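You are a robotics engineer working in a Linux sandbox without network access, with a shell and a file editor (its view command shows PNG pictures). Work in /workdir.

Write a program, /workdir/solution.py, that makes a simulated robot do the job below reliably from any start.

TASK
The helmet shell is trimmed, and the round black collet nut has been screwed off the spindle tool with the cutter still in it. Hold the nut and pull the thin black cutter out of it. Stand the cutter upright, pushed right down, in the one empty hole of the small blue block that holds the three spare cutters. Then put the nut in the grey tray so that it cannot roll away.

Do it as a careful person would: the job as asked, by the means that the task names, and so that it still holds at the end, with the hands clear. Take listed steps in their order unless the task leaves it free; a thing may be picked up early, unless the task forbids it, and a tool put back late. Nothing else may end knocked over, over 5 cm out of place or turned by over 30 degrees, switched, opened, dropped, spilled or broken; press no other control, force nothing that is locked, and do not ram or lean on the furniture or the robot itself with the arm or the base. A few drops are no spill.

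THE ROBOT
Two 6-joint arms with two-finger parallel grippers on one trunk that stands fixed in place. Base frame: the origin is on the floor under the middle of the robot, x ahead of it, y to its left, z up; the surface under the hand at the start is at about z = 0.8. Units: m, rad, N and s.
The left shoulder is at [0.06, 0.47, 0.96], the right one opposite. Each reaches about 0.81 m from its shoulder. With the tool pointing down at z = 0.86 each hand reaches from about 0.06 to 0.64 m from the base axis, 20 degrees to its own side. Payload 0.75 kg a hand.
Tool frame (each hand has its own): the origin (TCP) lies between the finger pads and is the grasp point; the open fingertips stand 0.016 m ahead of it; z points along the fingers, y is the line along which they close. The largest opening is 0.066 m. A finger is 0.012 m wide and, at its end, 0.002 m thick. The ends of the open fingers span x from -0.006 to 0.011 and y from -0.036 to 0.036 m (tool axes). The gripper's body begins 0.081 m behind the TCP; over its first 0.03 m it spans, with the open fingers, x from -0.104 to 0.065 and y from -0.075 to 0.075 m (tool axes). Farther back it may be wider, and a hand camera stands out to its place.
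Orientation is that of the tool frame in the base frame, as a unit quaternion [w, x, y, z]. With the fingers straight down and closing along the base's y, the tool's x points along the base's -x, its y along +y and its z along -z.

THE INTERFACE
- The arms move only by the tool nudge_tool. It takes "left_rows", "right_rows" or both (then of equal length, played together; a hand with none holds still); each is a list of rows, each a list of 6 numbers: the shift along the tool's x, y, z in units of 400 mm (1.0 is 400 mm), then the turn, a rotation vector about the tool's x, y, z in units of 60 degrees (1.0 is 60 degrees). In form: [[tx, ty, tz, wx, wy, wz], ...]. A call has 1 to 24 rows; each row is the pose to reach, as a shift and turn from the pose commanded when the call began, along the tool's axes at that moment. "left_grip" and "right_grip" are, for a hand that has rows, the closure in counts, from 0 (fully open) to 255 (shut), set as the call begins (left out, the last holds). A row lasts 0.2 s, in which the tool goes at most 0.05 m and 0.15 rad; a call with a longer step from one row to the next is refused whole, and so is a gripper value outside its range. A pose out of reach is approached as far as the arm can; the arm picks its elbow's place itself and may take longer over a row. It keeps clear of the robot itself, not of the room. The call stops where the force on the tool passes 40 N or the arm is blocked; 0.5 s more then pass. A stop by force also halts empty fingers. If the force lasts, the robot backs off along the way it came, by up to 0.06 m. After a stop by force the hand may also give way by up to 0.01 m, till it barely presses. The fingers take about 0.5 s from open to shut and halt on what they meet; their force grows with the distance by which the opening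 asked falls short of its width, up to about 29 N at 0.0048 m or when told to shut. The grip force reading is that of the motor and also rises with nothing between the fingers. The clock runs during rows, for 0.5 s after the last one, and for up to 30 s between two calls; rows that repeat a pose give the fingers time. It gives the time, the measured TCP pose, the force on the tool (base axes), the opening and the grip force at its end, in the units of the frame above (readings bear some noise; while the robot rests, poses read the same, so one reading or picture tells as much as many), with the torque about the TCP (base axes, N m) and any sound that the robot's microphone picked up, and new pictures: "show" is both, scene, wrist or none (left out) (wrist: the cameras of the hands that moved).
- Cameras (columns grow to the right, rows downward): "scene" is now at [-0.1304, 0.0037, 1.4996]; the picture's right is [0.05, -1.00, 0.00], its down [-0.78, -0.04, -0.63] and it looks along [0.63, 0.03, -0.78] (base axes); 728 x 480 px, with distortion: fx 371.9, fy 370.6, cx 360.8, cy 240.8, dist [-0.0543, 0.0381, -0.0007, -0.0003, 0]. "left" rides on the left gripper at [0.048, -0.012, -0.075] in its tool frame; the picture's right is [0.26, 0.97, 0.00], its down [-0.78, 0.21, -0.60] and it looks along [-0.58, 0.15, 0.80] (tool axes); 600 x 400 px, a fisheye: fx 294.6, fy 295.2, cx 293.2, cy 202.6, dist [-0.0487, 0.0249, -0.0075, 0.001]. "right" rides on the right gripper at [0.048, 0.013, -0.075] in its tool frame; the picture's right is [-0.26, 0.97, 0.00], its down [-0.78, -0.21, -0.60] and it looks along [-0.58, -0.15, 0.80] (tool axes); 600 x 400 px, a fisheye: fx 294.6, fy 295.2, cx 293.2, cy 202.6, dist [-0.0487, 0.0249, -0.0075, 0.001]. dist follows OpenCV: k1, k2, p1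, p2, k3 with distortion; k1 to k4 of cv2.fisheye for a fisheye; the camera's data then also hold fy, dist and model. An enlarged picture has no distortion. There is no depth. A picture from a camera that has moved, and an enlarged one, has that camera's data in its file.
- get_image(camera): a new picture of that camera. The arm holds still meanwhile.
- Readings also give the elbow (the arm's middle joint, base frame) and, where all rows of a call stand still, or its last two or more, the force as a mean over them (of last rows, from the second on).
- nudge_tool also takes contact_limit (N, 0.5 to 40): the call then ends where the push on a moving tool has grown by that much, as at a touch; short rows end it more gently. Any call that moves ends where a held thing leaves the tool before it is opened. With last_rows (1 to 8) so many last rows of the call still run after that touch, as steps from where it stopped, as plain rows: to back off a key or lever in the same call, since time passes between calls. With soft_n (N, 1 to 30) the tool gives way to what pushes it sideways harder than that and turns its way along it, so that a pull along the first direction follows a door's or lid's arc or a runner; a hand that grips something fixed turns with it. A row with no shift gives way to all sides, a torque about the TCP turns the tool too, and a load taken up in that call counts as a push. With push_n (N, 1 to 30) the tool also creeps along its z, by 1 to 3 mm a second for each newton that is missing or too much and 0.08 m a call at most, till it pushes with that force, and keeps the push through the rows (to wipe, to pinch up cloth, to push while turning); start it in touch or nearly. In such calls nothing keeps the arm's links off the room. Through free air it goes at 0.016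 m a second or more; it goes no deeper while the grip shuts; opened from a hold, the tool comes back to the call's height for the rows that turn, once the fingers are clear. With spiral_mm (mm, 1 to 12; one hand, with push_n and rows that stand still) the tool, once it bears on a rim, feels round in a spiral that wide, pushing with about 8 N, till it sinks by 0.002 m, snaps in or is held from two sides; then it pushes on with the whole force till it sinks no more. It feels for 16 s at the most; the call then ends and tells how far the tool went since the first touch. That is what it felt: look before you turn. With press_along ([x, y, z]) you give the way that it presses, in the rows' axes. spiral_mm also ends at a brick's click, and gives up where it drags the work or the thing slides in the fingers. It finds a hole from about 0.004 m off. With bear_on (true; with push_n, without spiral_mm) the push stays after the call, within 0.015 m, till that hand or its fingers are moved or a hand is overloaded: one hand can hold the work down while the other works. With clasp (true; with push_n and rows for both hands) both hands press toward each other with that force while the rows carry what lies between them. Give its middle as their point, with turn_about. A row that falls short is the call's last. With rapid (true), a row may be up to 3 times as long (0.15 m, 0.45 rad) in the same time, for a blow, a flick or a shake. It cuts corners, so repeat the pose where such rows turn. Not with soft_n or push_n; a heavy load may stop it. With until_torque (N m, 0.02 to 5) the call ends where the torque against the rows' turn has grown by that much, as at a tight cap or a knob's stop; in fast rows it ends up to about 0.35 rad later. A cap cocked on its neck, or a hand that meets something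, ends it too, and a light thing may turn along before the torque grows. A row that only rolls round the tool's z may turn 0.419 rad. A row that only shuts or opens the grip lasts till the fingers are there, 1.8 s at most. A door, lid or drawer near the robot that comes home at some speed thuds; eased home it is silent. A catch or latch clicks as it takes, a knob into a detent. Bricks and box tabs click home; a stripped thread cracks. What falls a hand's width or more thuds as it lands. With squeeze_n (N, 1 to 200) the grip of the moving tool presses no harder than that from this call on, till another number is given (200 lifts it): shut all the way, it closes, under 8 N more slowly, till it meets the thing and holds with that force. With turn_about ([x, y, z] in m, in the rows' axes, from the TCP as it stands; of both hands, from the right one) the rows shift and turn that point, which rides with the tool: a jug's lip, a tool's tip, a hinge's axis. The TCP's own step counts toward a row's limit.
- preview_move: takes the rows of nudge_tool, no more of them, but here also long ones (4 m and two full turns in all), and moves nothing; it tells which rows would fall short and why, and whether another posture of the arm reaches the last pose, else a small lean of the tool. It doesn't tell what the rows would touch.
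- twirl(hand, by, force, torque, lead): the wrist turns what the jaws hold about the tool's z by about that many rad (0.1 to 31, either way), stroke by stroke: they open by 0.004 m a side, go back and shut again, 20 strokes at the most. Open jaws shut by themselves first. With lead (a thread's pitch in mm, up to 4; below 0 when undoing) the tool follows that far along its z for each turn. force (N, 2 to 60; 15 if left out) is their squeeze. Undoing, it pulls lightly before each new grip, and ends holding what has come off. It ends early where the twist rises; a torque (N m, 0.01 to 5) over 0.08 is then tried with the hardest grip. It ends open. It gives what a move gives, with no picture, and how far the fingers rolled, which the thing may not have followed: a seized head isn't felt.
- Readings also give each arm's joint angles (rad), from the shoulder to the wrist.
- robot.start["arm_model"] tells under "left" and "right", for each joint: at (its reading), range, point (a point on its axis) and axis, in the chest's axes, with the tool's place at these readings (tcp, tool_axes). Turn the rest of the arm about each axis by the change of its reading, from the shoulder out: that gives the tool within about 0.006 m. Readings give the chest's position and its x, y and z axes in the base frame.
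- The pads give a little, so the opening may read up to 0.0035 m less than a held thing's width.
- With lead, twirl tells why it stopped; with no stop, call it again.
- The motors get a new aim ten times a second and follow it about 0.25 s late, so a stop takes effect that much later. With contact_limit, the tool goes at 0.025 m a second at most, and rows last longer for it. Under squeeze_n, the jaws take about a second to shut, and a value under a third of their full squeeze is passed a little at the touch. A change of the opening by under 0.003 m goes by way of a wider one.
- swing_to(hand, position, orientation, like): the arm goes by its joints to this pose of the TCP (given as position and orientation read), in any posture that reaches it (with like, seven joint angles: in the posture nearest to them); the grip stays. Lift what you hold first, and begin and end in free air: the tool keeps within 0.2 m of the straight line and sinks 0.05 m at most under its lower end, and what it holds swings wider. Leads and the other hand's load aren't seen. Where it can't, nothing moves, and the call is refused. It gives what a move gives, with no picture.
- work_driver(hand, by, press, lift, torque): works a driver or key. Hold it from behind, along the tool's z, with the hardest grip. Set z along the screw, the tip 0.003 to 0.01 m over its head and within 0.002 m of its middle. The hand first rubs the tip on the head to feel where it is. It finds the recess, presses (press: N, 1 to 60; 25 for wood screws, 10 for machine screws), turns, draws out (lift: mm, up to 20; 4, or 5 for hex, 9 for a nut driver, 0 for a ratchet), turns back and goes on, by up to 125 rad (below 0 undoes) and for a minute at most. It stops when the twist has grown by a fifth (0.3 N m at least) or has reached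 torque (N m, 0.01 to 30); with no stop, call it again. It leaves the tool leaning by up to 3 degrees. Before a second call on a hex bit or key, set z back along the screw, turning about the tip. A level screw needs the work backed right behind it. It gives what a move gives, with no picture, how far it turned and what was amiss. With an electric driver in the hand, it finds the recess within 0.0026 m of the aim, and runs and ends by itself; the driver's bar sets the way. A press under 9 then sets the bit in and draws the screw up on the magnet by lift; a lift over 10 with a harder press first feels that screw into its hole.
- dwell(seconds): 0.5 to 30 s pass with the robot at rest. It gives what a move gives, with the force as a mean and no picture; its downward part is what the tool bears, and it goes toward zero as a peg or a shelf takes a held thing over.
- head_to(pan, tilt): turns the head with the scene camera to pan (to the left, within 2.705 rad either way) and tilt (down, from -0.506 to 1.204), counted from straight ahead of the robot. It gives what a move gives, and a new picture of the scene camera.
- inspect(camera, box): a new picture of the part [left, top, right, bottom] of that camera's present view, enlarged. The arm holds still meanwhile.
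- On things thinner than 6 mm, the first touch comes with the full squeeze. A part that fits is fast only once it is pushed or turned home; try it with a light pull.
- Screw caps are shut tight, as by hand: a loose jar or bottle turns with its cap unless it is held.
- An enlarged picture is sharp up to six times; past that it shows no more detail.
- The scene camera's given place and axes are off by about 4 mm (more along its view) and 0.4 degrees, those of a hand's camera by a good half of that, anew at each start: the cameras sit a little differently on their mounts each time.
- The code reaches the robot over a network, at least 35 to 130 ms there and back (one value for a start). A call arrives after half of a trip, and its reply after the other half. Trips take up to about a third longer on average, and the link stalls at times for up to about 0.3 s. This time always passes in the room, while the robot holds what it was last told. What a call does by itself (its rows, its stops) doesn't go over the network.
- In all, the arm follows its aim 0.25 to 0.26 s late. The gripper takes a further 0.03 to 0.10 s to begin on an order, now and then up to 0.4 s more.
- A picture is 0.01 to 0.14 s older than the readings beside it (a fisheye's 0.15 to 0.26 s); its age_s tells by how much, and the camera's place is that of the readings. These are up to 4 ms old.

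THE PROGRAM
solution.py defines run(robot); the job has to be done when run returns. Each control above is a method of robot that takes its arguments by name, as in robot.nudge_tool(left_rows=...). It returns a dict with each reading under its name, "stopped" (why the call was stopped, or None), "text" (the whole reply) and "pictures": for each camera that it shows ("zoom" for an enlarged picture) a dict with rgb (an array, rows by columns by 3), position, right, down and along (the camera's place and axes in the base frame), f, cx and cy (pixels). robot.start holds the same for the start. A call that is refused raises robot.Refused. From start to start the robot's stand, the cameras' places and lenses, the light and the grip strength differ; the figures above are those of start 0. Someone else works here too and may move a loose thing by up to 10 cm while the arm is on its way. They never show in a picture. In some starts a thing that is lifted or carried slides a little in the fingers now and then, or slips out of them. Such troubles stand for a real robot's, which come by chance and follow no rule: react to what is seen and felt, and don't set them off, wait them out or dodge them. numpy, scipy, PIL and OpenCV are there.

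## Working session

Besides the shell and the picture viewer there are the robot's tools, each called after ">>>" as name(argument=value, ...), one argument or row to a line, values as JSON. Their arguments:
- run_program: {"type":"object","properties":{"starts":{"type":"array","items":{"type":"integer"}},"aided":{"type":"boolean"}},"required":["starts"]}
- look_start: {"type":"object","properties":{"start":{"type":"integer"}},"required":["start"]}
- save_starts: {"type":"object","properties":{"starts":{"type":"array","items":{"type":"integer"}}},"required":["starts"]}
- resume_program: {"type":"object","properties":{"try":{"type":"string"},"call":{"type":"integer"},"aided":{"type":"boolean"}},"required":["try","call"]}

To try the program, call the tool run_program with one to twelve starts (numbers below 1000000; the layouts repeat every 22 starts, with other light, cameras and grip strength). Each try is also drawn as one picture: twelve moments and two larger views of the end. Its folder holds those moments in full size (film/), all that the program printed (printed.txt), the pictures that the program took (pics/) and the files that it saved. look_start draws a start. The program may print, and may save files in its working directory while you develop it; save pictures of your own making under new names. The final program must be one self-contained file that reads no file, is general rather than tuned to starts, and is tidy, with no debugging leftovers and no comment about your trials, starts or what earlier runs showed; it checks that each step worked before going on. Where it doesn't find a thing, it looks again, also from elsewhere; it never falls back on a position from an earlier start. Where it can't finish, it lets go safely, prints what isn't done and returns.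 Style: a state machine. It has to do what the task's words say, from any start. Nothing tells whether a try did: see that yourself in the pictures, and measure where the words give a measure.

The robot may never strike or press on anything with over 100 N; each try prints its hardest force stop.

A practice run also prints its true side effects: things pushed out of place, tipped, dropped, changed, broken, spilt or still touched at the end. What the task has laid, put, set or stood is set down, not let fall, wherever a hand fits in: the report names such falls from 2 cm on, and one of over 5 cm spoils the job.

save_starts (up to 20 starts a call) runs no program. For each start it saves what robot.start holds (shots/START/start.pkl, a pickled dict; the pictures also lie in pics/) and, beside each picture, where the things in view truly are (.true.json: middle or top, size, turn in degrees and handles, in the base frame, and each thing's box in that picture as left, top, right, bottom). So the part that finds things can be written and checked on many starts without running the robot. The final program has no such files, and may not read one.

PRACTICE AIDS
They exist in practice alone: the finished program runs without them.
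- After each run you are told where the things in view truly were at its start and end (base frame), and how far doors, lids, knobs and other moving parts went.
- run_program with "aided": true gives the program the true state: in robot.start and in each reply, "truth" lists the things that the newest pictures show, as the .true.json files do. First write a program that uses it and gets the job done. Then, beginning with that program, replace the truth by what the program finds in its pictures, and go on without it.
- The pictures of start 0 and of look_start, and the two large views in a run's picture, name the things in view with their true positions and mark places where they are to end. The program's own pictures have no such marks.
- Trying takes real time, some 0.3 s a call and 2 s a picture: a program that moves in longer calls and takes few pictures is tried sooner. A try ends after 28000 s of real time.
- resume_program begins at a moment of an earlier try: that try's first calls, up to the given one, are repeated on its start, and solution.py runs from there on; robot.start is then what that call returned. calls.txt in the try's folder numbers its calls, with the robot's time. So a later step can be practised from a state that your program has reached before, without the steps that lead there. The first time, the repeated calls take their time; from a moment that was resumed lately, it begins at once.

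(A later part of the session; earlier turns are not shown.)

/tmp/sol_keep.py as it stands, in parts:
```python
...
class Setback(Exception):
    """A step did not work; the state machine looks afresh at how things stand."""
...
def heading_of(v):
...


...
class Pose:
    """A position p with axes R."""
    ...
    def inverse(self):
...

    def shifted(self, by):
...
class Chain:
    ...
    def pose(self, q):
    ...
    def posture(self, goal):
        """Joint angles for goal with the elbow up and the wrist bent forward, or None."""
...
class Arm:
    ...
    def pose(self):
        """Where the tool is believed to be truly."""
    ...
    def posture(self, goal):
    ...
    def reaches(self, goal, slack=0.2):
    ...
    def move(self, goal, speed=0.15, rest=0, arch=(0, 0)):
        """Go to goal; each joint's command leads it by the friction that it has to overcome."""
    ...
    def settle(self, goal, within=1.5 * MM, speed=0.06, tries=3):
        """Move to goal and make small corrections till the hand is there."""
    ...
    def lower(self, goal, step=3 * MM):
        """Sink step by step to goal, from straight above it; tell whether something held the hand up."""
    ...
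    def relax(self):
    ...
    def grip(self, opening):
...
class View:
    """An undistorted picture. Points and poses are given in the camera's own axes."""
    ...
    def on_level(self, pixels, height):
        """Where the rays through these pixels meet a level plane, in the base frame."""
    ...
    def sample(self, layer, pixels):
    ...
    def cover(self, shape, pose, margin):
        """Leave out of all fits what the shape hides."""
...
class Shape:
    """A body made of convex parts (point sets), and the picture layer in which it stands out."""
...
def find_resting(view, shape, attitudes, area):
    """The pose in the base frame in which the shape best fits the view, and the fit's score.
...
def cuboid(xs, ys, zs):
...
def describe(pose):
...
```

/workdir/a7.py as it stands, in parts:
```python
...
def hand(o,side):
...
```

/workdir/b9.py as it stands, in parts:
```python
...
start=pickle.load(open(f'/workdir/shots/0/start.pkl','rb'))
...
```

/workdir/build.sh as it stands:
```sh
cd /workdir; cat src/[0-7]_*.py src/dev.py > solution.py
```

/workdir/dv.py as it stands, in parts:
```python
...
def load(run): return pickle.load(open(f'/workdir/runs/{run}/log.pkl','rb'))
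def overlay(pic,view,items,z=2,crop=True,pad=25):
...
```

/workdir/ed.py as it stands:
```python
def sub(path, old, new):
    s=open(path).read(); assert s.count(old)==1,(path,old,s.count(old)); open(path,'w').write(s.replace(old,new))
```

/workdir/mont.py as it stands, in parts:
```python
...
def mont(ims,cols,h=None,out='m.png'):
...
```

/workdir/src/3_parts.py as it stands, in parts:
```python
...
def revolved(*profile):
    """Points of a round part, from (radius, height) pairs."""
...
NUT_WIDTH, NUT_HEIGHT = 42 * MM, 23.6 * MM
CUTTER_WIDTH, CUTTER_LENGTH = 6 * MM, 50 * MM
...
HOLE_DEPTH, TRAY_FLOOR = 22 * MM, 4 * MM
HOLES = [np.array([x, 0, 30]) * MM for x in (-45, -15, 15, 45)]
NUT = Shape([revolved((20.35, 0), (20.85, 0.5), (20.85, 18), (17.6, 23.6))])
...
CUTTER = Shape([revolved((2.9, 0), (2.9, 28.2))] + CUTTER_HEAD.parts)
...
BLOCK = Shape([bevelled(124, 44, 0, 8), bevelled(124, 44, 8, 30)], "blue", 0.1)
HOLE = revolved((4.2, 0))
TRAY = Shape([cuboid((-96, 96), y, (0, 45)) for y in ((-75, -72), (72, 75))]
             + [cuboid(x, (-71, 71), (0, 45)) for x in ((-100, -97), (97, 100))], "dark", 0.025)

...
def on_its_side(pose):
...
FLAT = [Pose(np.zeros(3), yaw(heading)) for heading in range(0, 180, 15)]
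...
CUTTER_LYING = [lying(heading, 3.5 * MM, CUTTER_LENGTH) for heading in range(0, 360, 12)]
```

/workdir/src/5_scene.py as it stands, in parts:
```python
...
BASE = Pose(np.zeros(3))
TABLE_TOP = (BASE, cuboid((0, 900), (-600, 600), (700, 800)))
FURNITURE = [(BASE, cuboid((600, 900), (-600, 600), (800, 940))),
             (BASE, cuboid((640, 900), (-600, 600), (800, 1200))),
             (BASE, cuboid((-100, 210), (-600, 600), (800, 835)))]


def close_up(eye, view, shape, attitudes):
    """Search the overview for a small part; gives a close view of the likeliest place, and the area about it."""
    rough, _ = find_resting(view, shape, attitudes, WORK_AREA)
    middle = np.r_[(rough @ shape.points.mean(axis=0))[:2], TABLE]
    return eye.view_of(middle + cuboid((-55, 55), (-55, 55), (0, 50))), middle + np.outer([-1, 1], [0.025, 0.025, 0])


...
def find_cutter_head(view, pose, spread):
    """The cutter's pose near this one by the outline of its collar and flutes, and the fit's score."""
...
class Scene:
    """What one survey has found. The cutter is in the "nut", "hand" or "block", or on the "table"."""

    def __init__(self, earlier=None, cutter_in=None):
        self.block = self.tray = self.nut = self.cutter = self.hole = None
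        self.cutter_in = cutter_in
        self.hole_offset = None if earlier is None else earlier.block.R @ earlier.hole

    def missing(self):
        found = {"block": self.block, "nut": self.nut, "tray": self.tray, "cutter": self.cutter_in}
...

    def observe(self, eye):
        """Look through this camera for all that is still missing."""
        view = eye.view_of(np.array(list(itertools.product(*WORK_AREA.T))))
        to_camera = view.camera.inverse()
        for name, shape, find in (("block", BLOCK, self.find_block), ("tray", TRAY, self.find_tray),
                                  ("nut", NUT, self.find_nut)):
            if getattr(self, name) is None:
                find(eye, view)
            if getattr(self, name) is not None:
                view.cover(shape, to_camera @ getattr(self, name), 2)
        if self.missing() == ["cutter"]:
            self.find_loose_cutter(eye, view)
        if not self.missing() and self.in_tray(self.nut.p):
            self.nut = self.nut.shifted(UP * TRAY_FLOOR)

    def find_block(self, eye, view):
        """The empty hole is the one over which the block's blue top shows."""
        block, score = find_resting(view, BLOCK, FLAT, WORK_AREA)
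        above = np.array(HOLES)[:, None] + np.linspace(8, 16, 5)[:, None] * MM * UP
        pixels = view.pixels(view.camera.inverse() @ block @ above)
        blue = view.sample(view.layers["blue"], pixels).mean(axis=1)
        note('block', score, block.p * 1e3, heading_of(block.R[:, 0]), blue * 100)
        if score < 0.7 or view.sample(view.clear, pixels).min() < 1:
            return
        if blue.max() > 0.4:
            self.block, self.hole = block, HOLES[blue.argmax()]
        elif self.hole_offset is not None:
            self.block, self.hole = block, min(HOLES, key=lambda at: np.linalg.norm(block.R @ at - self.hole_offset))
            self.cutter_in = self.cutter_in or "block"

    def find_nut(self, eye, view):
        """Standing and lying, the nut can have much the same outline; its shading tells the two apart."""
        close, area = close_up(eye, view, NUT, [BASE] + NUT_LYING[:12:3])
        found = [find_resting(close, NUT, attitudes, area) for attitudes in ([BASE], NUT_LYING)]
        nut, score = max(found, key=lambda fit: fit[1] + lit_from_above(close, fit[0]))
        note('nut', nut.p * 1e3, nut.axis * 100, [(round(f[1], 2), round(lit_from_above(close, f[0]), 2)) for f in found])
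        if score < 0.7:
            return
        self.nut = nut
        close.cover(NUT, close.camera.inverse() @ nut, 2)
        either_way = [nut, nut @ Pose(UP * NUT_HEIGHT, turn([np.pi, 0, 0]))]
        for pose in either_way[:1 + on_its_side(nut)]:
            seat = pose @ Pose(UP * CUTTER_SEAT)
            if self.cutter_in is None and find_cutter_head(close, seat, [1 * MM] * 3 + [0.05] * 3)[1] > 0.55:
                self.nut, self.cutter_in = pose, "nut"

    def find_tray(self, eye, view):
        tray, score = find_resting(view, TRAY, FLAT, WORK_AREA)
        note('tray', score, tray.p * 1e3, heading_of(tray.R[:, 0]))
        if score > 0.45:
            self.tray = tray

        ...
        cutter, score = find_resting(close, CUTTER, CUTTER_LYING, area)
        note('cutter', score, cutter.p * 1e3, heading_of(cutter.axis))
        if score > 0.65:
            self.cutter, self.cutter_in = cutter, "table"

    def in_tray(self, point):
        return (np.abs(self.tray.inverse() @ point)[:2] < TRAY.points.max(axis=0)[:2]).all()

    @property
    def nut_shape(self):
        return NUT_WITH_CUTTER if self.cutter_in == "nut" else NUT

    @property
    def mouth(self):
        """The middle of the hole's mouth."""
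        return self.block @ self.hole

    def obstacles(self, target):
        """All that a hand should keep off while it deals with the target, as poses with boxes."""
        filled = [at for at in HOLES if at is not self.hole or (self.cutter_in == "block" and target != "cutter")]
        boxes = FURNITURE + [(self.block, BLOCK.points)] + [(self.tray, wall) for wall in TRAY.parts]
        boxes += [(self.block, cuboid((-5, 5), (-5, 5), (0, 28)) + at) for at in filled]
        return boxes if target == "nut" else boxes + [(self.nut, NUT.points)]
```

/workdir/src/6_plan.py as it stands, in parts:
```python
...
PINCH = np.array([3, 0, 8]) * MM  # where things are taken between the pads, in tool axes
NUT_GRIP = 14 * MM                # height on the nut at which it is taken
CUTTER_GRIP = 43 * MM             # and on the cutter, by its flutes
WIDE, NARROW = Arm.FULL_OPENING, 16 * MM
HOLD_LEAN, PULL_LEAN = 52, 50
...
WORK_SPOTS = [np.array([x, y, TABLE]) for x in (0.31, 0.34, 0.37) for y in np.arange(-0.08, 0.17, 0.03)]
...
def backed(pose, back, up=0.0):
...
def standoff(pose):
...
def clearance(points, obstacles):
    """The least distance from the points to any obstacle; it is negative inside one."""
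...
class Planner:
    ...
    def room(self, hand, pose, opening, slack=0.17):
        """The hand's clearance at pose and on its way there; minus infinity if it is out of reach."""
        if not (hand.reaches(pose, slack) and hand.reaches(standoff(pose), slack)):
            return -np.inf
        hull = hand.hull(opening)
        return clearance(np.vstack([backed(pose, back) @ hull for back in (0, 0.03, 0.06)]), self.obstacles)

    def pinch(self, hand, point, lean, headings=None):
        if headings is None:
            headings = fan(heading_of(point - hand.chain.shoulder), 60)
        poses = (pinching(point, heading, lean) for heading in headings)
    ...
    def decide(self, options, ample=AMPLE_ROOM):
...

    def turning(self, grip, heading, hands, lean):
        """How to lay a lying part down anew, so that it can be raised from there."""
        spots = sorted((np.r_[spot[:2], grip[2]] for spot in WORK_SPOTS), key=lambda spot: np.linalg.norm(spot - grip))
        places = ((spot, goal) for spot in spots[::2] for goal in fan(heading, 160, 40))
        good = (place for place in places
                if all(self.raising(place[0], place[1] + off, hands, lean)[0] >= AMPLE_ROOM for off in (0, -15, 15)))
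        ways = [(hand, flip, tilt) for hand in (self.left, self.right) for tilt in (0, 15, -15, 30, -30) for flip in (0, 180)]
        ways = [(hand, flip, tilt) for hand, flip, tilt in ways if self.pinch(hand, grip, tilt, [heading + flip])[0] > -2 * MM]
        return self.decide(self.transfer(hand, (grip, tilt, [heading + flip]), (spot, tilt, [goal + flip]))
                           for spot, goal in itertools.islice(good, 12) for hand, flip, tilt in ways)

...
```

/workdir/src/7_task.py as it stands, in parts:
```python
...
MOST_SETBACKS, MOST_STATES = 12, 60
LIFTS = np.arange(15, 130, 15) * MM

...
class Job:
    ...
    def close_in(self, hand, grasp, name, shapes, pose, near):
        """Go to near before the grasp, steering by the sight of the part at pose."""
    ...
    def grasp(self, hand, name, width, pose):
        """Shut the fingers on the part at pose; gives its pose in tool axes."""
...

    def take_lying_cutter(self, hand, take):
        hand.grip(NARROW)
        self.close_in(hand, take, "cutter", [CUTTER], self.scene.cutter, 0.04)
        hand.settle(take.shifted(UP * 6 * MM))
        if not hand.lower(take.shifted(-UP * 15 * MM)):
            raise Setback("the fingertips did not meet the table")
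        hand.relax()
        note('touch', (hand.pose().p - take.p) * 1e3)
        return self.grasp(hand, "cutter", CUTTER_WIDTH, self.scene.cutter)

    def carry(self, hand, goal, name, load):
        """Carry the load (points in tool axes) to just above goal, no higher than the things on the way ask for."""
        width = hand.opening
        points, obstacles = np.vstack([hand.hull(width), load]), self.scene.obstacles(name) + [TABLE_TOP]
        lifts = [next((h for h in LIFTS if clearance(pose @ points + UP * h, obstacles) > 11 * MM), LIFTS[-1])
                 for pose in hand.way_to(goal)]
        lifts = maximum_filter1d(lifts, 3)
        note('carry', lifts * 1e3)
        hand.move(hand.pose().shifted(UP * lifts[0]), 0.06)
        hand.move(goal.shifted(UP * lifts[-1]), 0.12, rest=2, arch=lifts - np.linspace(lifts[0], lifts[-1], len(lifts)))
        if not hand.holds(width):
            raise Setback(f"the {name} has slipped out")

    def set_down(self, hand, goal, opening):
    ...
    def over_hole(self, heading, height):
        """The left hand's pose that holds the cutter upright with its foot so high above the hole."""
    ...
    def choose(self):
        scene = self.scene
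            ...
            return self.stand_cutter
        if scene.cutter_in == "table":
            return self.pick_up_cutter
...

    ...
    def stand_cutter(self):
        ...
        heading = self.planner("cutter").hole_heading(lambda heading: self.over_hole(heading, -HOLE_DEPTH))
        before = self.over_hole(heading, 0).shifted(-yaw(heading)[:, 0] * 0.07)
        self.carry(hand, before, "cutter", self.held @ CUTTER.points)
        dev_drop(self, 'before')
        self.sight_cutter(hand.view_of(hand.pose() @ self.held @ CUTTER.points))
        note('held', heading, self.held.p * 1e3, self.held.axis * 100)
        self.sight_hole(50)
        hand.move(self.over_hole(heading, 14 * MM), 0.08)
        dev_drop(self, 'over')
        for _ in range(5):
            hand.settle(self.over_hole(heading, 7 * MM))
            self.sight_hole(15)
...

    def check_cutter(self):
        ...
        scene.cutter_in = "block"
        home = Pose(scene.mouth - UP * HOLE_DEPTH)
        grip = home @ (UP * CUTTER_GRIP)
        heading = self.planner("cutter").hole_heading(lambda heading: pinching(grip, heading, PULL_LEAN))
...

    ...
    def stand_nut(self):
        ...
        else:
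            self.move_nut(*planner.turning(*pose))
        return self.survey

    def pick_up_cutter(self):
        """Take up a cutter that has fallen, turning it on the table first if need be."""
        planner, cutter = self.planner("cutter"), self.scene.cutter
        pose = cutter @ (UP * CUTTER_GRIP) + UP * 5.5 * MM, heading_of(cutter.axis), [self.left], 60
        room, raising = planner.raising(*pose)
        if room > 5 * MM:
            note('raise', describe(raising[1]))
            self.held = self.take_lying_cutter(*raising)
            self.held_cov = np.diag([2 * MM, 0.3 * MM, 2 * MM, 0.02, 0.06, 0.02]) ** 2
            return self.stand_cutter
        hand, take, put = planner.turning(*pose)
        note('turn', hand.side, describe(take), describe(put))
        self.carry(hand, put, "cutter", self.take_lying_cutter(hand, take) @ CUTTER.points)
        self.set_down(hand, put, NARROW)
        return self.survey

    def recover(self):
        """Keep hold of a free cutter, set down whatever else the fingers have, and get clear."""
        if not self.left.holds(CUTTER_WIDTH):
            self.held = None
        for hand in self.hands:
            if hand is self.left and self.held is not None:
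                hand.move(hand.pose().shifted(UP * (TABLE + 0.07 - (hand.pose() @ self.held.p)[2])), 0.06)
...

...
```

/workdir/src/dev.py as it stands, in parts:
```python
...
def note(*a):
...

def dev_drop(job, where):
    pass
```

```bash
cd /workdir && python3 - <<'E'
from ed import sub
sub('src/6_plan.py','NUT_GRIP = 14 * MM ','NUT_GRIP = 16 * MM ')
sub('src/6_plan.py','''        """The hand's clearance at pose and on its way there; minus infinity if it is out of reach."""
        if not (hand.reaches(pose, slack) and hand.reaches(standoff(pose), slack)):
            return -np.inf
        hull = hand.hull(opening)
        return clearance(np.vstack([backed(pose, back) @ hull for back in (0, 0.03, 0.06)]), self.obstacles)
''','''        """The hand's clearance at pose and on its way there; minus infinity if it is out of reach.

        A nearly straight elbow counts as little room, since its friction then reads as a great force."""
        if not (hand.reaches(pose, slack) and hand.reaches(standoff(pose), slack)):
            return -np.inf
        hull = hand.hull(opening)
        swept = np.vstack([backed(pose, back) @ hull for back in (0, 0.03, 0.06)])
        return min(clearance(swept, self.obstacles), (hand.posture(pose)[2] - 0.5) * 40 * MM)
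''')
sub('src/5_scene.py','TABLE_TOP = (BASE, cuboid((0, 900), (-600, 600), (700, 800)))','TABLE_TOP = (BASE, cuboid((0, 900), (-600, 600), (700, 805)))')
sub('src/7_task.py','LIFTS = np.arange(15, 130, 15) * MM','LIFTS = np.arange(0, 130, 5) * MM')
sub('src/7_task.py','obstacles) > 11 * MM)','obstacles) > 17 * MM)')
sub('src/7_task.py','hand.move(hand.pose().shifted(UP * lifts[0]), 0.06)','hand.settle(hand.pose().shifted(UP * lifts[0]), 5 * MM, tries=2)\n        dev_drop(self, name)')
sub('src/7_task.py','before = self.over_hole(heading, 0).shifted','before = self.over_hole(heading, 15 * MM).shifted')
sub('src/7_task.py',"        dev_drop(self, 'before')\n",'')
sub('src/7_task.py',"""        hand.move(self.over_hole(heading, 14 * MM), 0.08)
        dev_drop(self, 'over')
""","""        dev_drop(self, 'over')
        hand.move(self.over_hole(heading, 14 * MM), 0.08)
""")
s=open('src/dev.py').read()
s=s[:s.index('\ndef dev_drop')]+'''
DEV_FAULTS = __FAULTS__
_armed, _rng = [], []
def dev_drop(job, where):
    if not _rng:
        _rng.append(np.random.default_rng(int(abs(job.link.robot.start['left_position'][0]) * 1e4 + abs(job.link.robot.start['right_position'][1]) * 1e7)))
        DEV_FAULTS[:] = [f[_rng[0].integers(len(f))] for f in DEV_FAULTS]
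    if DEV_FAULTS and DEV_FAULTS[0] == where:
        _armed.append(DEV_FAULTS.pop(0))
_play = Arm.play
def _faulty(self, commands, **k):
    if not _armed:
        return _play(self, commands, **k)
    where = _armed.pop(); n = len(commands); cut = int(_rng[0].integers(1, max(2, n - 3)))
    note('FAULT', where, cut, n)
    _play(self, commands[:cut])
    _play(self, commands[cut:cut + 5], **{self.side + '_grip': 0 if where == 'nut' else 190})
    self.move(self.pose().shifted(UP * 0.03)); self.grip(0)
    raise Setback('dev slip')
Arm.play = _faulty
'''
open('src/dev.py','w').write(s)
open('build.sh','w').write('''cd /workdir; cat src/[0-7]_*.py src/dev.py | sed "s/__FAULTS__/${1:-[]}/" > solution.py\n''')
E
sh build.sh "[['cutter','cutter','over']]"; python3 b9.py | cut -c1-150
```

```text
stance here -inf
[310.  70. 800.] 0.025479647450061874 1.0009009838104248
right ([468.6  -0.2 824.4] h9 l30) ([309.4  68.7 824.4] h65 l30) 0.06796455383300781
right ([309.9  69.8 824.5] h65 l22) ([ 449.8 -190.   828.5] h6 l22) 0.025267266215758536 0.17430400848388672
[np.float64(7.2), np.float64(4.0), np.float64(9.3), np.float64(0.1), np.float64(10.3)]
0.31 ['-1/-1', '-1/-1', '7/7', '21/9', '30/14', '25/25', '21/28', '21/x', '20/x']
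0.34 ['-1/-1', '2/2', '0/-1', '1/-1', '14/6', '22/19', '23/x', '13/x', 'x/x']
0.37 ['-1/-1', '-1/-1', '2/2', '-1/-1', '6/1', '19/x', '7/x', 'x/x', 'x/x']
0.4 ['-1/-1', '-1/-1', '-1/-1', '-1/-1', '1/x', '15/x', 'x/x', 'x/x', 'x/x']
stance here -0.0014255712625248496
[340.  10. 800.] 0.02606624685231087 0.5581808090209961
right ([468.7 -50.4 824.4] h16 l30) ([339.3   8.8 824.4] h60 l30) 0.05320286750793457
right ([339.3   8.8 824.4] h60 l30) ([ 448.6 -240.   828.4] h1 l30) 0.02181540903717449 0.057057857513427734
[np.float64(7.2), np.float64(4.0), np.float64(9.3), np.float64(0.1), np.float64(10.3)]
0.31 ['2/2', '15/15', '30/9', '20/20', '31/31', '23/23', '24/24', '21/x', '20/x']
0.34 ['0/0', '1/-1', '7/7', '26/26', '25/25', '25/17', '17/x', '1/x', 'x/x']
0.37 ['1/1', '-1/-1', '7/7', '19/19', '17/14', '2/x', '-9/x', 'x/x', 'x/x']
0.4 ['-1/-1', '-1/-1', '7/1', '19/13', '-2/x', '-12/x', 'x/x', 'x/x', 'x/x']
stance here -inf
[310. 100. 800.] 0.030040613718022705 0.9711000919342041
left ([469.   51.  824.4] h-46 l30) ([309.4 101.3 824.4] h-66 l30) 0.3063993453979492
right ([309.4  98.7 824.4] h66 l30) ([ 448.6 -140.   828.4] h0 l30) 0.022045634658470033 0.08286094665527344
[np.float64(7.2), np.float64(4.0), np.float64(9.3), -inf, np.float64(10.3)]
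0.31 ['-1/-1', '-1/-1', '-1/-1', '0/-1', '9/9', '26/9', '30/30', '21/x', '20/x']
0.34 ['-1/-1', '-1/-1', '-1/-1', '2/2', '1/-1', '0/0', '7/x', '15/x', 'x/x']
0.37 ['3/3', '-1/-1', '-1/-1', '-1/-1', '-1/-1', '-1/x', '7/x', 'x/x', 'x/x']
0.4 ['-1/-1', '-1/-1', '-1/-1', '-1/-1', '-1/x', '-1/x', 'x/x', 'x/x', 'x/x']
```

>>> run_program(
  starts=[19,20,21,22,23,24],
)

```text
start 19: the program ran to its end; ended at 148 s after 103 calls; force stops 0; side effects: none; picture: runs/015_start19/film.png
truly, at the start (base frame, m): collet nut middle [0.47, 0.05, 0.812], turned -90.0 degrees; black router burr middle [0.47, 0.05, 0.839], turned -90.0 degrees; fourth burr stand hole top [0.45, 0.175, 0.808], turned -90.0 degrees; scrap tray middle [0.45, -0.14, 0.822], turned -90.0 degrees; thick router burr middle [0.45, 0.205, 0.833], turned -90.0 degrees; slim router burr middle [0.45, 0.235, 0.833], turned -90.0 degrees; medium router burr middle [0.45, 0.265, 0.833], turned -90.0 degrees; burr stand middle [0.45, 0.22, 0.815], turned -90.0 degrees; toggle clamp lever middle [0.629, -0.247, 0.917], turned to -0.0 degrees (shut 0.0, open 62.0); spindle tool middle [0.69, 0.191, 0.867], turned 0.0 degrees
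truly, at the end (base frame, m): collet nut middle [0.315, 0.09, 0.812], turned -109.0 degrees; black router burr middle [0.391, 0.179, 0.825], turned -70.0 degrees; fourth burr stand hole top [0.45, 0.175, 0.808], turned -90.0 degrees; scrap tray middle [0.45, -0.14, 0.822], turned -90.0 degrees; medium router burr middle [0.45, 0.265, 0.833], turned -90.0 degrees; slim router burr middle [0.45, 0.235, 0.833], turned -90.0 degrees; thick router burr middle [0.45, 0.205, 0.833], turned -90.0 degrees; burr stand middle [0.45, 0.22, 0.815], turned -90.0 degrees; toggle clamp lever middle [0.629, -0.247, 0.917], turned to -0.0 degrees (shut 0.0, open 62.0)
truly, parts that move: toggle clamp lever turns from 0 (shut) to 62 (open) degrees: -0 at the start, -0 to -0 on the way, -0 at the end; toggle clamp arm turns from -1 (shut) to 100 (open) degrees: 0 at the start, 0 to 0 on the way, 0 at the end
Setback in stand_cutter: dev slip.
Setback in pick_up_cutter: no hand can get at the cutter.
Setback in pick_up_cutter: no hand can get at the cutter.
Setback in pick_up_cutter: no hand can get at the cutter.
Setback in pick_up_cutter: no hand can get at the cutter.
Setback in pick_up_cutter: no hand can get at the cutter.
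Setback in pick_up_cutter: no hand can get at the cutter.
Setback in pick_up_cutter: no hand can get at the cutter.
Setback in pick_up_cutter: no hand can get at the cutter.
Setback in pick_up_cutter: no hand can get at the cutter.
Setback in pick_up_cutter: no hand can get at the cutter.
Not done: the cutter does not stand in the block; the nut is not in the tray.

start 20: the program ran to its end; ended at 380 s after 176 calls; force stops 0; side effects: none; picture: runs/015_start20/film.png
truly, at the start (base frame, m): collet nut middle [0.47, 0.05, 0.812], turned -90.0 degrees; black router burr middle [0.47, 0.05, 0.839], turned -90.0 degrees; fourth burr stand hole top [0.45, 0.175, 0.808], turned -90.0 degrees; scrap tray middle [0.45, -0.14, 0.822], turned -90.0 degrees; thick router burr middle [0.45, 0.205, 0.833], turned -90.0 degrees; slim router burr middle [0.45, 0.235, 0.833], turned -90.0 degrees; medium router burr middle [0.45, 0.265, 0.833], turned -90.0 degrees; burr stand middle [0.45, 0.22, 0.815], turned -90.0 degrees; toggle clamp lever middle [0.629, -0.247, 0.917], turned to -0.0 degrees (shut 0.0, open 62.0); spindle tool middle [0.69, 0.191, 0.867], turned 0.0 degrees
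truly, at the end (base frame, m): collet nut middle [0.329, 0.105, 0.812], turned -74.0 degrees; black router burr middle [0.396, 0.178, 0.825], turned -32.0 degrees; fourth burr stand hole top [0.45, 0.175, 0.808], turned -90.0 degrees; scrap tray middle [0.45, -0.14, 0.822], turned -90.0 degrees; medium router burr middle [0.45, 0.265, 0.833], turned -90.0 degrees; slim router burr middle [0.45, 0.235, 0.833], turned -90.0 degrees; thick router burr middle [0.45, 0.205, 0.833], turned -90.0 degrees; burr stand middle [0.45, 0.22, 0.815], turned -90.0 degrees; toggle clamp lever middle [0.629, -0.247, 0.917], turned to -0.0 degrees (shut 0.0, open 62.0)
truly, parts that move: toggle clamp lever turns from 0 (shut) to 62 (open) degrees: -0 at the start, -0 to -0 on the way, -0 at the end; toggle clamp arm turns from -1 (shut) to 100 (open) degrees: 0 at the start, 0 to 0 on the way, 0 at the end
Setback in fetch_nut: the left arm was stopped: stopped in row 8 (left hand): the held thing left the tool; the commanded pose is now the measured one.
Setback in stand_cutter: dev slip.
Setback in pick_up_cutter: the cutter is not where it was seen.
Setback in pick_up_cutter: the cutter is not where it was seen.
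Setback in pick_up_cutter: the cutter is not where it was seen.
Setback in pick_up_cutter: the cutter is not where it was seen.
Setback in pick_up_cutter: the cutter is not where it was seen.
Setback in pick_up_cutter: the cutter is not where it was seen.
Setback in pick_up_cutter: the cutter is not where it was seen.
Setback in pick_up_cutter: the cutter is not where it was seen.
Setback in pick_up_cutter: the cutter is not where it was seen.
Not done: the cutter does not stand in the block; the nut is not in the tray.

start 21: the program ran to its end; ended at 163 s after 125 calls; force stops 0; side effects: none; picture: runs/015_start21/film.png
truly, at the start (base frame, m): collet nut middle [0.47, 0.05, 0.812], turned -90.0 degrees; black router burr middle [0.47, 0.05, 0.839], turned -90.0 degrees; fourth burr stand hole top [0.45, 0.175, 0.808], turned -90.0 degrees; scrap tray middle [0.45, -0.14, 0.822], turned -90.0 degrees; thick router burr middle [0.45, 0.205, 0.833], turned -90.0 degrees; slim router burr middle [0.45, 0.235, 0.833], turned -90.0 degrees; medium router burr middle [0.45, 0.265, 0.833], turned -90.0 degrees; burr stand middle [0.45, 0.22, 0.815], turned -90.0 degrees; toggle clamp lever middle [0.629, -0.247, 0.917], turned to -0.0 degrees (shut 0.0, open 62.0); spindle tool middle [0.69, 0.191, 0.867], turned 0.0 degrees
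truly, at the end (base frame, m): collet nut middle [0.324, 0.093, 0.812], turned -111.0 degrees; black router burr middle [0.414, 0.175, 0.825], turned -70.0 degrees; fourth burr stand hole top [0.45, 0.175, 0.808], turned -90.0 degrees; scrap tray middle [0.45, -0.14, 0.822], turned -90.0 degrees; medium router burr middle [0.45, 0.265, 0.833], turned -90.0 degrees; slim router burr middle [0.45, 0.235, 0.833], turned -90.0 degrees; thick router burr middle [0.45, 0.205, 0.833], turned -90.0 degrees; burr stand middle [0.45, 0.22, 0.815], turned -90.0 degrees; toggle clamp lever middle [0.629, -0.247, 0.917], turned to -0.0 degrees (shut 0.0, open 62.0)
truly, parts that move: toggle clamp lever turns from 0 (shut) to 62 (open) degrees: -0 at the start, -0 to -0 on the way, -0 at the end; toggle clamp arm turns from -1 (shut) to 100 (open) degrees: 0 at the start, 0 to 0 on the way, 0 at the end
Setback in stand_cutter: dev slip.
Setback in pick_up_cutter: no hand can get at the cutter.
Setback in pick_up_cutter: no hand can get at the cutter.
Setback in pick_up_cutter: no hand can get at the cutter.
Setback in pick_up_cutter: no hand can get at the cutter.
Setback in pick_up_cutter: no hand can get at the cutter.
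Setback in pick_up_cutter: no hand can get at the cutter.
Setback in pick_up_cutter: no hand can get at the cutter.
Setback in pick_up_cutter: no hand can get at the cutter.
Setback in pick_up_cutter: no hand can get at the cutter.
Setback in pick_up_cutter: no hand can get at the cutter.
Not done: the cutter does not stand in the block; the nut is not in the tray.

start 22: the program ran to its end; ended at 358 s after 241 calls; force stops 0; side effects: none; picture: runs/015_start22/film.png
truly, at the start (base frame, m): collet nut middle [0.47, 0.0, 0.812], turned -90.0 degrees; black router burr middle [0.47, 0.0, 0.839], turned -90.0 degrees; fourth burr stand hole top [0.45, 0.125, 0.808], turned -90.0 degrees; scrap tray middle [0.45, -0.19, 0.822], turned -90.0 degrees; thick router burr middle [0.45, 0.155, 0.833], turned -90.0 degrees; slim router burr middle [0.45, 0.185, 0.833], turned -90.0 degrees; medium router burr middle [0.45, 0.215, 0.833], turned -90.0 degrees; burr stand middle [0.45, 0.17, 0.815], turned -90.0 degrees; toggle clamp lever middle [0.629, -0.297, 0.917], turned to -0.0 degrees (shut 0.0, open 62.0); toggle clamp arm middle [0.768, -0.297, 0.916], turned to 0.0 degrees (shut -1.0, open 100.0); spindle tool middle [0.69, 0.141, 0.867], turned 0.0 degrees
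truly, at the end (base frame, m): collet nut middle [0.348, 0.08, 0.812], turned -34.0 degrees; black router burr middle [0.392, 0.126, 0.825], turned 1.0 degrees; fourth burr stand hole top [0.45, 0.125, 0.808], turned -90.0 degrees; scrap tray middle [0.45, -0.19, 0.822], turned -90.0 degrees; medium router burr middle [0.45, 0.215, 0.833], turned -90.0 degrees; slim router burr middle [0.45, 0.185, 0.833], turned -90.0 degrees; thick router burr middle [0.45, 0.155, 0.833], turned -90.0 degrees; burr stand middle [0.45, 0.17, 0.815], turned -90.0 degrees; toggle clamp lever middle [0.629, -0.297, 0.917], turned to -0.0 degrees (shut 0.0, open 62.0)
truly, parts that move: toggle clamp lever turns from 0 (shut) to 62 (open) degrees: -0 at the start, -0 to -0 on the way, -0 at the end; toggle clamp arm turns from -1 (shut) to 100 (open) degrees: 0 at the start, 0 to 0 on the way, 0 at the end
Setback in stand_cutter: dev slip.
Setback in pick_up_cutter: no hand can get at the cutter.
Setback in pick_up_cutter: no hand can get at the cutter.
Setback in pick_up_cutter: the cutter is not where it was seen.
Setback in pick_up_cutter: no hand can get at the cutter.
Setback in pick_up_cutter: no hand can get at the cutter.
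Setback in pick_up_cutter: the cutter is not where it was seen.
Setback in pick_up_cutter: the cutter is not where it was seen.
Setback in pick_up_cutter: the cutter is not where it was seen.
Setback in pick_up_cutter: no hand can get at the cutter.
Setback in pick_up_cutter: no hand can get at the cutter.
Not done: the cutter does not stand in the block; the nut is not in the tray.

start 23: the program ran to its end; ended at 143 s after 100 calls; force stops 0; side effects: none; picture: runs/015_start23/film.png
truly, at the start (base frame, m): collet nut middle [0.47, -0.05, 0.812], turned -90.0 degrees; black router burr middle [0.47, -0.05, 0.839], turned -90.0 degrees; fourth burr stand hole top [0.45, 0.075, 0.808], turned -90.0 degrees; scrap tray middle [0.45, -0.24, 0.822], turned -90.0 degrees; thick router burr middle [0.45, 0.105, 0.833], turned -90.0 degrees; slim router burr middle [0.45, 0.135, 0.833], turned -90.0 degrees; medium router burr middle [0.45, 0.165, 0.833], turned -90.0 degrees; burr stand middle [0.45, 0.12, 0.815], turned -90.0 degrees; spindle tool middle [0.69, 0.091, 0.867], turned 0.0 degrees; toggle clamp lever middle [0.629, -0.347, 0.917], turned to -0.0 degrees (shut 0.0, open 62.0)
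truly, at the end (base frame, m): collet nut middle [0.344, 0.009, 0.812], turned -37.0 degrees; black router burr middle [0.321, 0.029, 0.825], turned -34.0 degrees; fourth burr stand hole top [0.45, 0.075, 0.808], turned -90.0 degrees; scrap tray middle [0.45, -0.24, 0.822], turned -90.0 degrees; medium router burr middle [0.45, 0.165, 0.833], turned -90.0 degrees; slim router burr middle [0.45, 0.135, 0.833], turned -90.0 degrees; thick router burr middle [0.45, 0.105, 0.833], turned -90.0 degrees; burr stand middle [0.45, 0.12, 0.815], turned -90.0 degrees; toggle clamp lever middle [0.629, -0.347, 0.917], turned to -0.0 degrees (shut 0.0, open 62.0)
truly, parts that move: toggle clamp lever turns from 0 (shut) to 62 (open) degrees: -0 at the start, -0 to -0 on the way, -0 at the end; toggle clamp arm turns from -1 (shut) to 100 (open) degrees: 0 at the start, 0 to 0 on the way, 0 at the end
Setback in stand_cutter: dev slip.
Setback in pick_up_cutter: no hand can get at the cutter.
Setback in pick_up_cutter: no hand can get at the cutter.
Setback in pick_up_cutter: no hand can get at the cutter.
Setback in pick_up_cutter: no hand can get at the cutter.
Setback in pick_up_cutter: no hand can get at the cutter.
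Setback in pick_up_cutter: no hand can get at the cutter.
Setback in pick_up_cutter: no hand can get at the cutter.
Setback in pick_up_cutter: no hand can get at the cutter.
Setback in pick_up_cutter: no hand can get at the cutter.
Setback in pick_up_cutter: no hand can get at the cutter.
Not done: the cutter does not stand in the block; the nut is not in the tray.

start 24: the program ran to its end; ended at 383 s after 160 calls; force stops 0; side effects: none; picture: runs/015_start24/film.png
truly, at the start (base frame, m): collet nut middle [0.47, 0.05, 0.812], turned -90.0 degrees; black router burr middle [0.47, 0.05, 0.839], turned -90.0 degrees; fourth burr stand hole top [0.45, 0.175, 0.808], turned -90.0 degrees; scrap tray middle [0.45, -0.14, 0.822], turned -90.0 degrees; thick router burr middle [0.45, 0.205, 0.833], turned -90.0 degrees; slim router burr middle [0.45, 0.235, 0.833], turned -90.0 degrees; medium router burr middle [0.45, 0.265, 0.833], turned -90.0 degrees; burr stand middle [0.45, 0.22, 0.815], turned -90.0 degrees; toggle clamp lever middle [0.629, -0.247, 0.917], turned to -0.0 degrees (shut 0.0, open 62.0)
truly, at the end (base frame, m): collet nut middle [0.312, 0.1, 0.812], turned -111.0 degrees; black router burr middle [0.363, 0.169, 0.825], turned -77.0 degrees; fourth burr stand hole top [0.45, 0.175, 0.808], turned -90.0 degrees; scrap tray middle [0.45, -0.14, 0.822], turned -90.0 degrees; medium router burr middle [0.45, 0.265, 0.833], turned -90.0 degrees; slim router burr middle [0.45, 0.235, 0.833], turned -90.0 degrees; thick router burr middle [0.45, 0.205, 0.833], turned -90.0 degrees; burr stand middle [0.45, 0.22, 0.815], turned -90.0 degrees; toggle clamp lever middle [0.629, -0.247, 0.917], turned to -0.0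 degrees (shut 0.0, open 62.0)
truly, parts that move: toggle clamp lever turns from 0 (shut) to 62 (open) degrees: -0 at the start, -0 to -0 on the way, -0 at the end; toggle clamp arm turns from -1 (shut) to 100 (open) degrees: 0 at the start, 0 to 0 on the way, 0 at the end
Setback in stand_cutter: dev slip.
Setback in pick_up_cutter: the cutter is not where it was seen.
Setback in pick_up_cutter: the cutter is not where it was seen.
Setback in pick_up_cutter: the cutter is not where it was seen.
Setback in pick_up_cutter: the cutter is not where it was seen.
Setback in pick_up_cutter: the cutter is not where it was seen.
Setback in pick_up_cutter: the cutter is not where it was seen.
Setback in pick_up_cutter: the cutter is not where it was seen.
Setback in pick_up_cutter: the cutter is not where it was seen.
Setback in pick_up_cutter: the cutter is not where it was seen.
Setback in pick_up_cutter: the cutter is not where it was seen.
Not done: the cutter does not stand in the block; the nut is not in the tray.
```

```bash
cd /workdir && python3 - <<'E'
from ed import sub
s=open('src/5_scene.py').read()
a=s.index('    def observe('); b=s.index('    def find_nut(')
s=s[:a]+'''    def observe(self, eye):
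        """Look through this camera for all that is still missing."""
        view = eye.view_of(np.array(list(itertools.product(*WORK_AREA.T))))
        for name, find in (("block", self.find_block), ("tray", self.find_tray), ("nut", self.find_nut)):
            if getattr(self, name) is None:
                self.cover_known(view)
                find(eye, view)
        for find in (self.find_seated_cutter, self.find_loose_cutter):
            if self.missing() == ["cutter"]:
                find(eye, view)
        if not self.missing() and self.in_tray(self.nut.p):
            self.nut = self.nut.shifted(UP * TRAY_FLOOR)

    def cover_known(self, view):
        """Leave the dark things that are already found out of further searches."""
        spares = [SPARE + at for at in HOLES if at is not self.hole]
        for shape, pose in ((Shape(spares), self.block), (TRAY, self.tray), (NUT, self.nut)):
            if pose is not None:
                view.cover(shape, view.camera.inverse() @ pose, 2)

    def find_block(self, eye, view):
        """The empty hole is the one over which the block's blue top shows."""
        block, score = find_resting(view, BLOCK, FLAT, WORK_AREA)
        above = np.array(HOLES)[:, None] + np.linspace(8, 16, 5)[:, None] * MM * UP
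        pixels = view.pixels(view.camera.inverse() @ block @ above)
        blue = view.sample(view.layers["blue"], pixels).mean(axis=1)
        note('block', score, block.p * 1e3, heading_of(block.R[:, 0]), blue * 100)
        if score < 0.7 or view.sample(view.clear, pixels).min() < 1:
            return
        if blue.max() > 0.4:
            self.block, self.hole = block, HOLES[blue.argmax()]
        elif self.hole_offset is not None:
            self.block, self.hole = block, min(HOLES, key=lambda at: np.linalg.norm(block.R @ at - self.hole_offset))

    def find_tray(self, eye, view):
        tray, score = find_resting(view, TRAY, FLAT, WORK_AREA)
        note('tray', score, tray.p * 1e3, heading_of(tray.R[:, 0]))
        if score > 0.45:
            self.tray = tray

'''+s[b:]
a=s.index('    def find_tray(',s.index('    def find_nut(')); b=s.index('    def in_tray(')
s=s[:a]+'''    def find_seated_cutter(self, eye, view):
        close = eye.view_of(self.mouth + CLOSE_UP)
        if find_cutter_head(close, self.seated, [1.5 * MM] * 3 + [0.03] * 3)[1] > 0.7:
            self.cutter_in = "block"

    def find_loose_cutter(self, eye, view):
        """A cutter that has fallen stands or lies, on the table or on top of the block."""
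        self.cover_known(view)
        close, area = close_up(eye, view, CUTTER, [BASE] + CUTTER_LYING[:15])
        self.cover_known(close)
        found = [find_resting(close, CUTTER, attitudes, area) for attitudes in ([BASE], CUTTER_LYING)]
        cutter, score = max(found, key=lambda fit: fit[1])
        note('cutter', cutter.p * 1e3, cutter.axis * 100, [round(f[1], 2) for f in found])
        if score < 0.65:
            return
        rest = cutter @ (UP * CUTTER_LENGTH / 2) if on_its_side(cutter) else cutter.p
        on_top = close.on_level(close.pixels(close.camera.inverse() @ rest), rest[2] + self.hole[2])
        self.cutter = cutter.shifted(on_top - rest) if is_over(on_top, BLOCK, self.block) else cutter
        self.cutter_in = "open"

'''+s[b:]
open('src/5_scene.py','w').write(s)
sub('src/5_scene.py','''        return (np.abs(self.tray.inverse() @ point)[:2] < TRAY.points.max(axis=0)[:2]).all()
''','''        return is_over(point, TRAY, self.tray)
''')
sub('src/5_scene.py','''def close_up(eye''','''CLOSE_UP = cuboid((-55, 55), (-55, 55), (0, 50))


def is_over(point, shape, pose):
    return (np.abs(pose.inverse() @ point) < shape.points.max(axis=0))[:2].all()


def close_up(eye''')
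sub('src/5_scene.py','(800, 835)))]\n\n\nCLOSE_UP','(800, 835)))]\nCLOSE_UP')
sub('src/5_scene.py','middle + cuboid((-55, 55), (-55, 55), (0, 50))), middle','middle + CLOSE_UP), middle')
sub('src/5_scene.py','''The cutter is in the "nut", "hand" or "block", or on the "table".''','''The cutter is in the "nut", the "hand", the "block" or the "open".''')
sub('src/5_scene.py','''    def obstacles(self, target):''','''    @property
    def seated(self):
        """The cutter's pose when it is right down in the hole."""
        return Pose(self.mouth - UP * HOLE_DEPTH)

    def obstacles(self, target):''')
sub('src/5_scene.py','cuboid((-5, 5), (-5, 5), (0, 28)) + at','SPARE + at')
sub('src/3_parts.py','HOLE = revolved((4.2, 0))\n','HOLE = revolved((4.2, 0))\nSPARE = cuboid((-5, 5), (-5, 5), (0, 28))\n')
sub('src/7_task.py','scene.cutter_in == "table"','scene.cutter_in == "open"')
sub('src/7_task.py','''        home = Pose(scene.mouth - UP * HOLE_DEPTH)
''','''        home = scene.seated
''')
sub('src/7_task.py','''    def take_lying_cutter(self, hand, take):
        hand.grip(NARROW)
        self.close_in(hand, take, "cutter", [CUTTER], self.scene.cutter, 0.04)
        hand.settle(take.shifted(UP * 6 * MM))
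        if not hand.lower(take.shifted(-UP * 15 * MM)):
            raise Setback("the fingertips did not meet the table")
        hand.relax()
        note('touch', (hand.pose().p - take.p) * 1e3)
        return self.grasp(hand, "cutter", CUTTER_WIDTH, self.scene.cutter)
''','''    def take_loose_cutter(self, hand, take):
        """For a lying cutter, the fingertips first feel for what it lies on."""
        cutter = self.scene.cutter
        hand.grip(NARROW)
        self.close_in(hand, take, "cutter", [CUTTER], cutter, 0.04)
        if on_its_side(cutter):
            hand.settle(take.shifted(UP * 6 * MM))
            if not hand.lower(take.shifted(-UP * 15 * MM)):
                raise Setback("the fingertips met nothing beside the cutter")
            hand.relax()
        else:
            hand.settle(take, speed=0.04)
        note('at', (hand.pose().p - take.p) * 1e3)
        return self.grasp(hand, "cutter", CUTTER_WIDTH, cutter)
''')
s=open('src/7_task.py').read()
a=s.index('    def pick_up_cutter('); b=s.index('    def recover(')
s=s[:a]+'''    def pick_up_cutter(self):
        """Take up a cutter that has fallen. One that lies the wrong way for that is turned on the table first."""
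        planner, cutter = self.planner("cutter"), self.scene.cutter
        grip = cutter @ (UP * CUTTER_GRIP)
        if on_its_side(cutter):
            part = grip + UP * 5.5 * MM, heading_of(cutter.axis), [self.left], 60
            room, raising = planner.raising(*part)
            if room < 5 * MM:
                hand, take, put = planner.turning(*part)
                note('turn', hand.side, describe(take), describe(put))
                self.carry(hand, put, "cutter", self.take_loose_cutter(hand, take) @ CUTTER.points)
                self.set_down(hand, put, NARROW)
                return self.survey
            take = raising[1]
        else:
            take = planner.decide([planner.pinch(self.left, grip, PULL_LEAN)])
        note('raise', describe(take))
        self.held = self.take_loose_cutter(self.left, take)
        self.held_cov = np.diag([2 * MM, 0.3 * MM, 2 * MM, 0.02, 0.06, 0.02]) ** 2
        return self.stand_cutter

'''+s[b:]
open('src/7_task.py','w').write(s)
sub('src/6_plan.py','''        spots = sorted((np.r_[spot[:2], grip[2]] for spot in WORK_SPOTS), key=lambda spot: np.linalg.norm(spot - grip))
''','''        spots = sorted((spot + UP * height for spot in WORK_SPOTS), key=lambda spot: np.linalg.norm(spot - grip))
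''')
sub('src/6_plan.py','def turning(self, grip, heading, hands, lean):','def turning(self, grip, heading, hands, lean, height):')
sub('src/6_plan.py','so that it can be raised from there."""','gripped at this height, so that it can be raised from there."""')
sub('src/7_task.py','planner.turning(*part)','planner.turning(*part, 9 * MM)')
sub('src/7_task.py','planner.turning(*pose)','planner.turning(*pose, NUT_WIDTH / 2)')
E
sh build.sh; cat > b11.py <<'E'
from dv import *
def note(*a): print('   ',*[round(x,2) if isinstance(x,float) else x for x in a])
ims=[]
for n in range(19,25):
    start,log=load(f'015_start{n}')
    i0=[int(l[1:].split(']')[0]) for l in open(f'runs/015_start{n}/notes.txt') if 'FAULT' in l][0]
    pics=[r['pictures']['zoom'] for c,k,r in log[i0:] if c=='inspect' and k['camera']=='scene'][:3]
    class Eye:
        i=0
        def view_of(s,p): s.i+=1; return View(pics[s.i-1],1500)
    sc=Scene(); sc.find_seated_cutter=lambda *a:None; print(n); sc.observe(Eye())
    v=View(pics[2],1500)
    if sc.cutter is not None: ims.append(overlay(pics[2],v,[(CUTTER,v.camera.inverse()@sc.cutter)],3,pad=30))
mont(ims,6,400)
E
python3 b11.py | grep -vE "tray|block"
```

```text
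19
20
21
22
23
24
```

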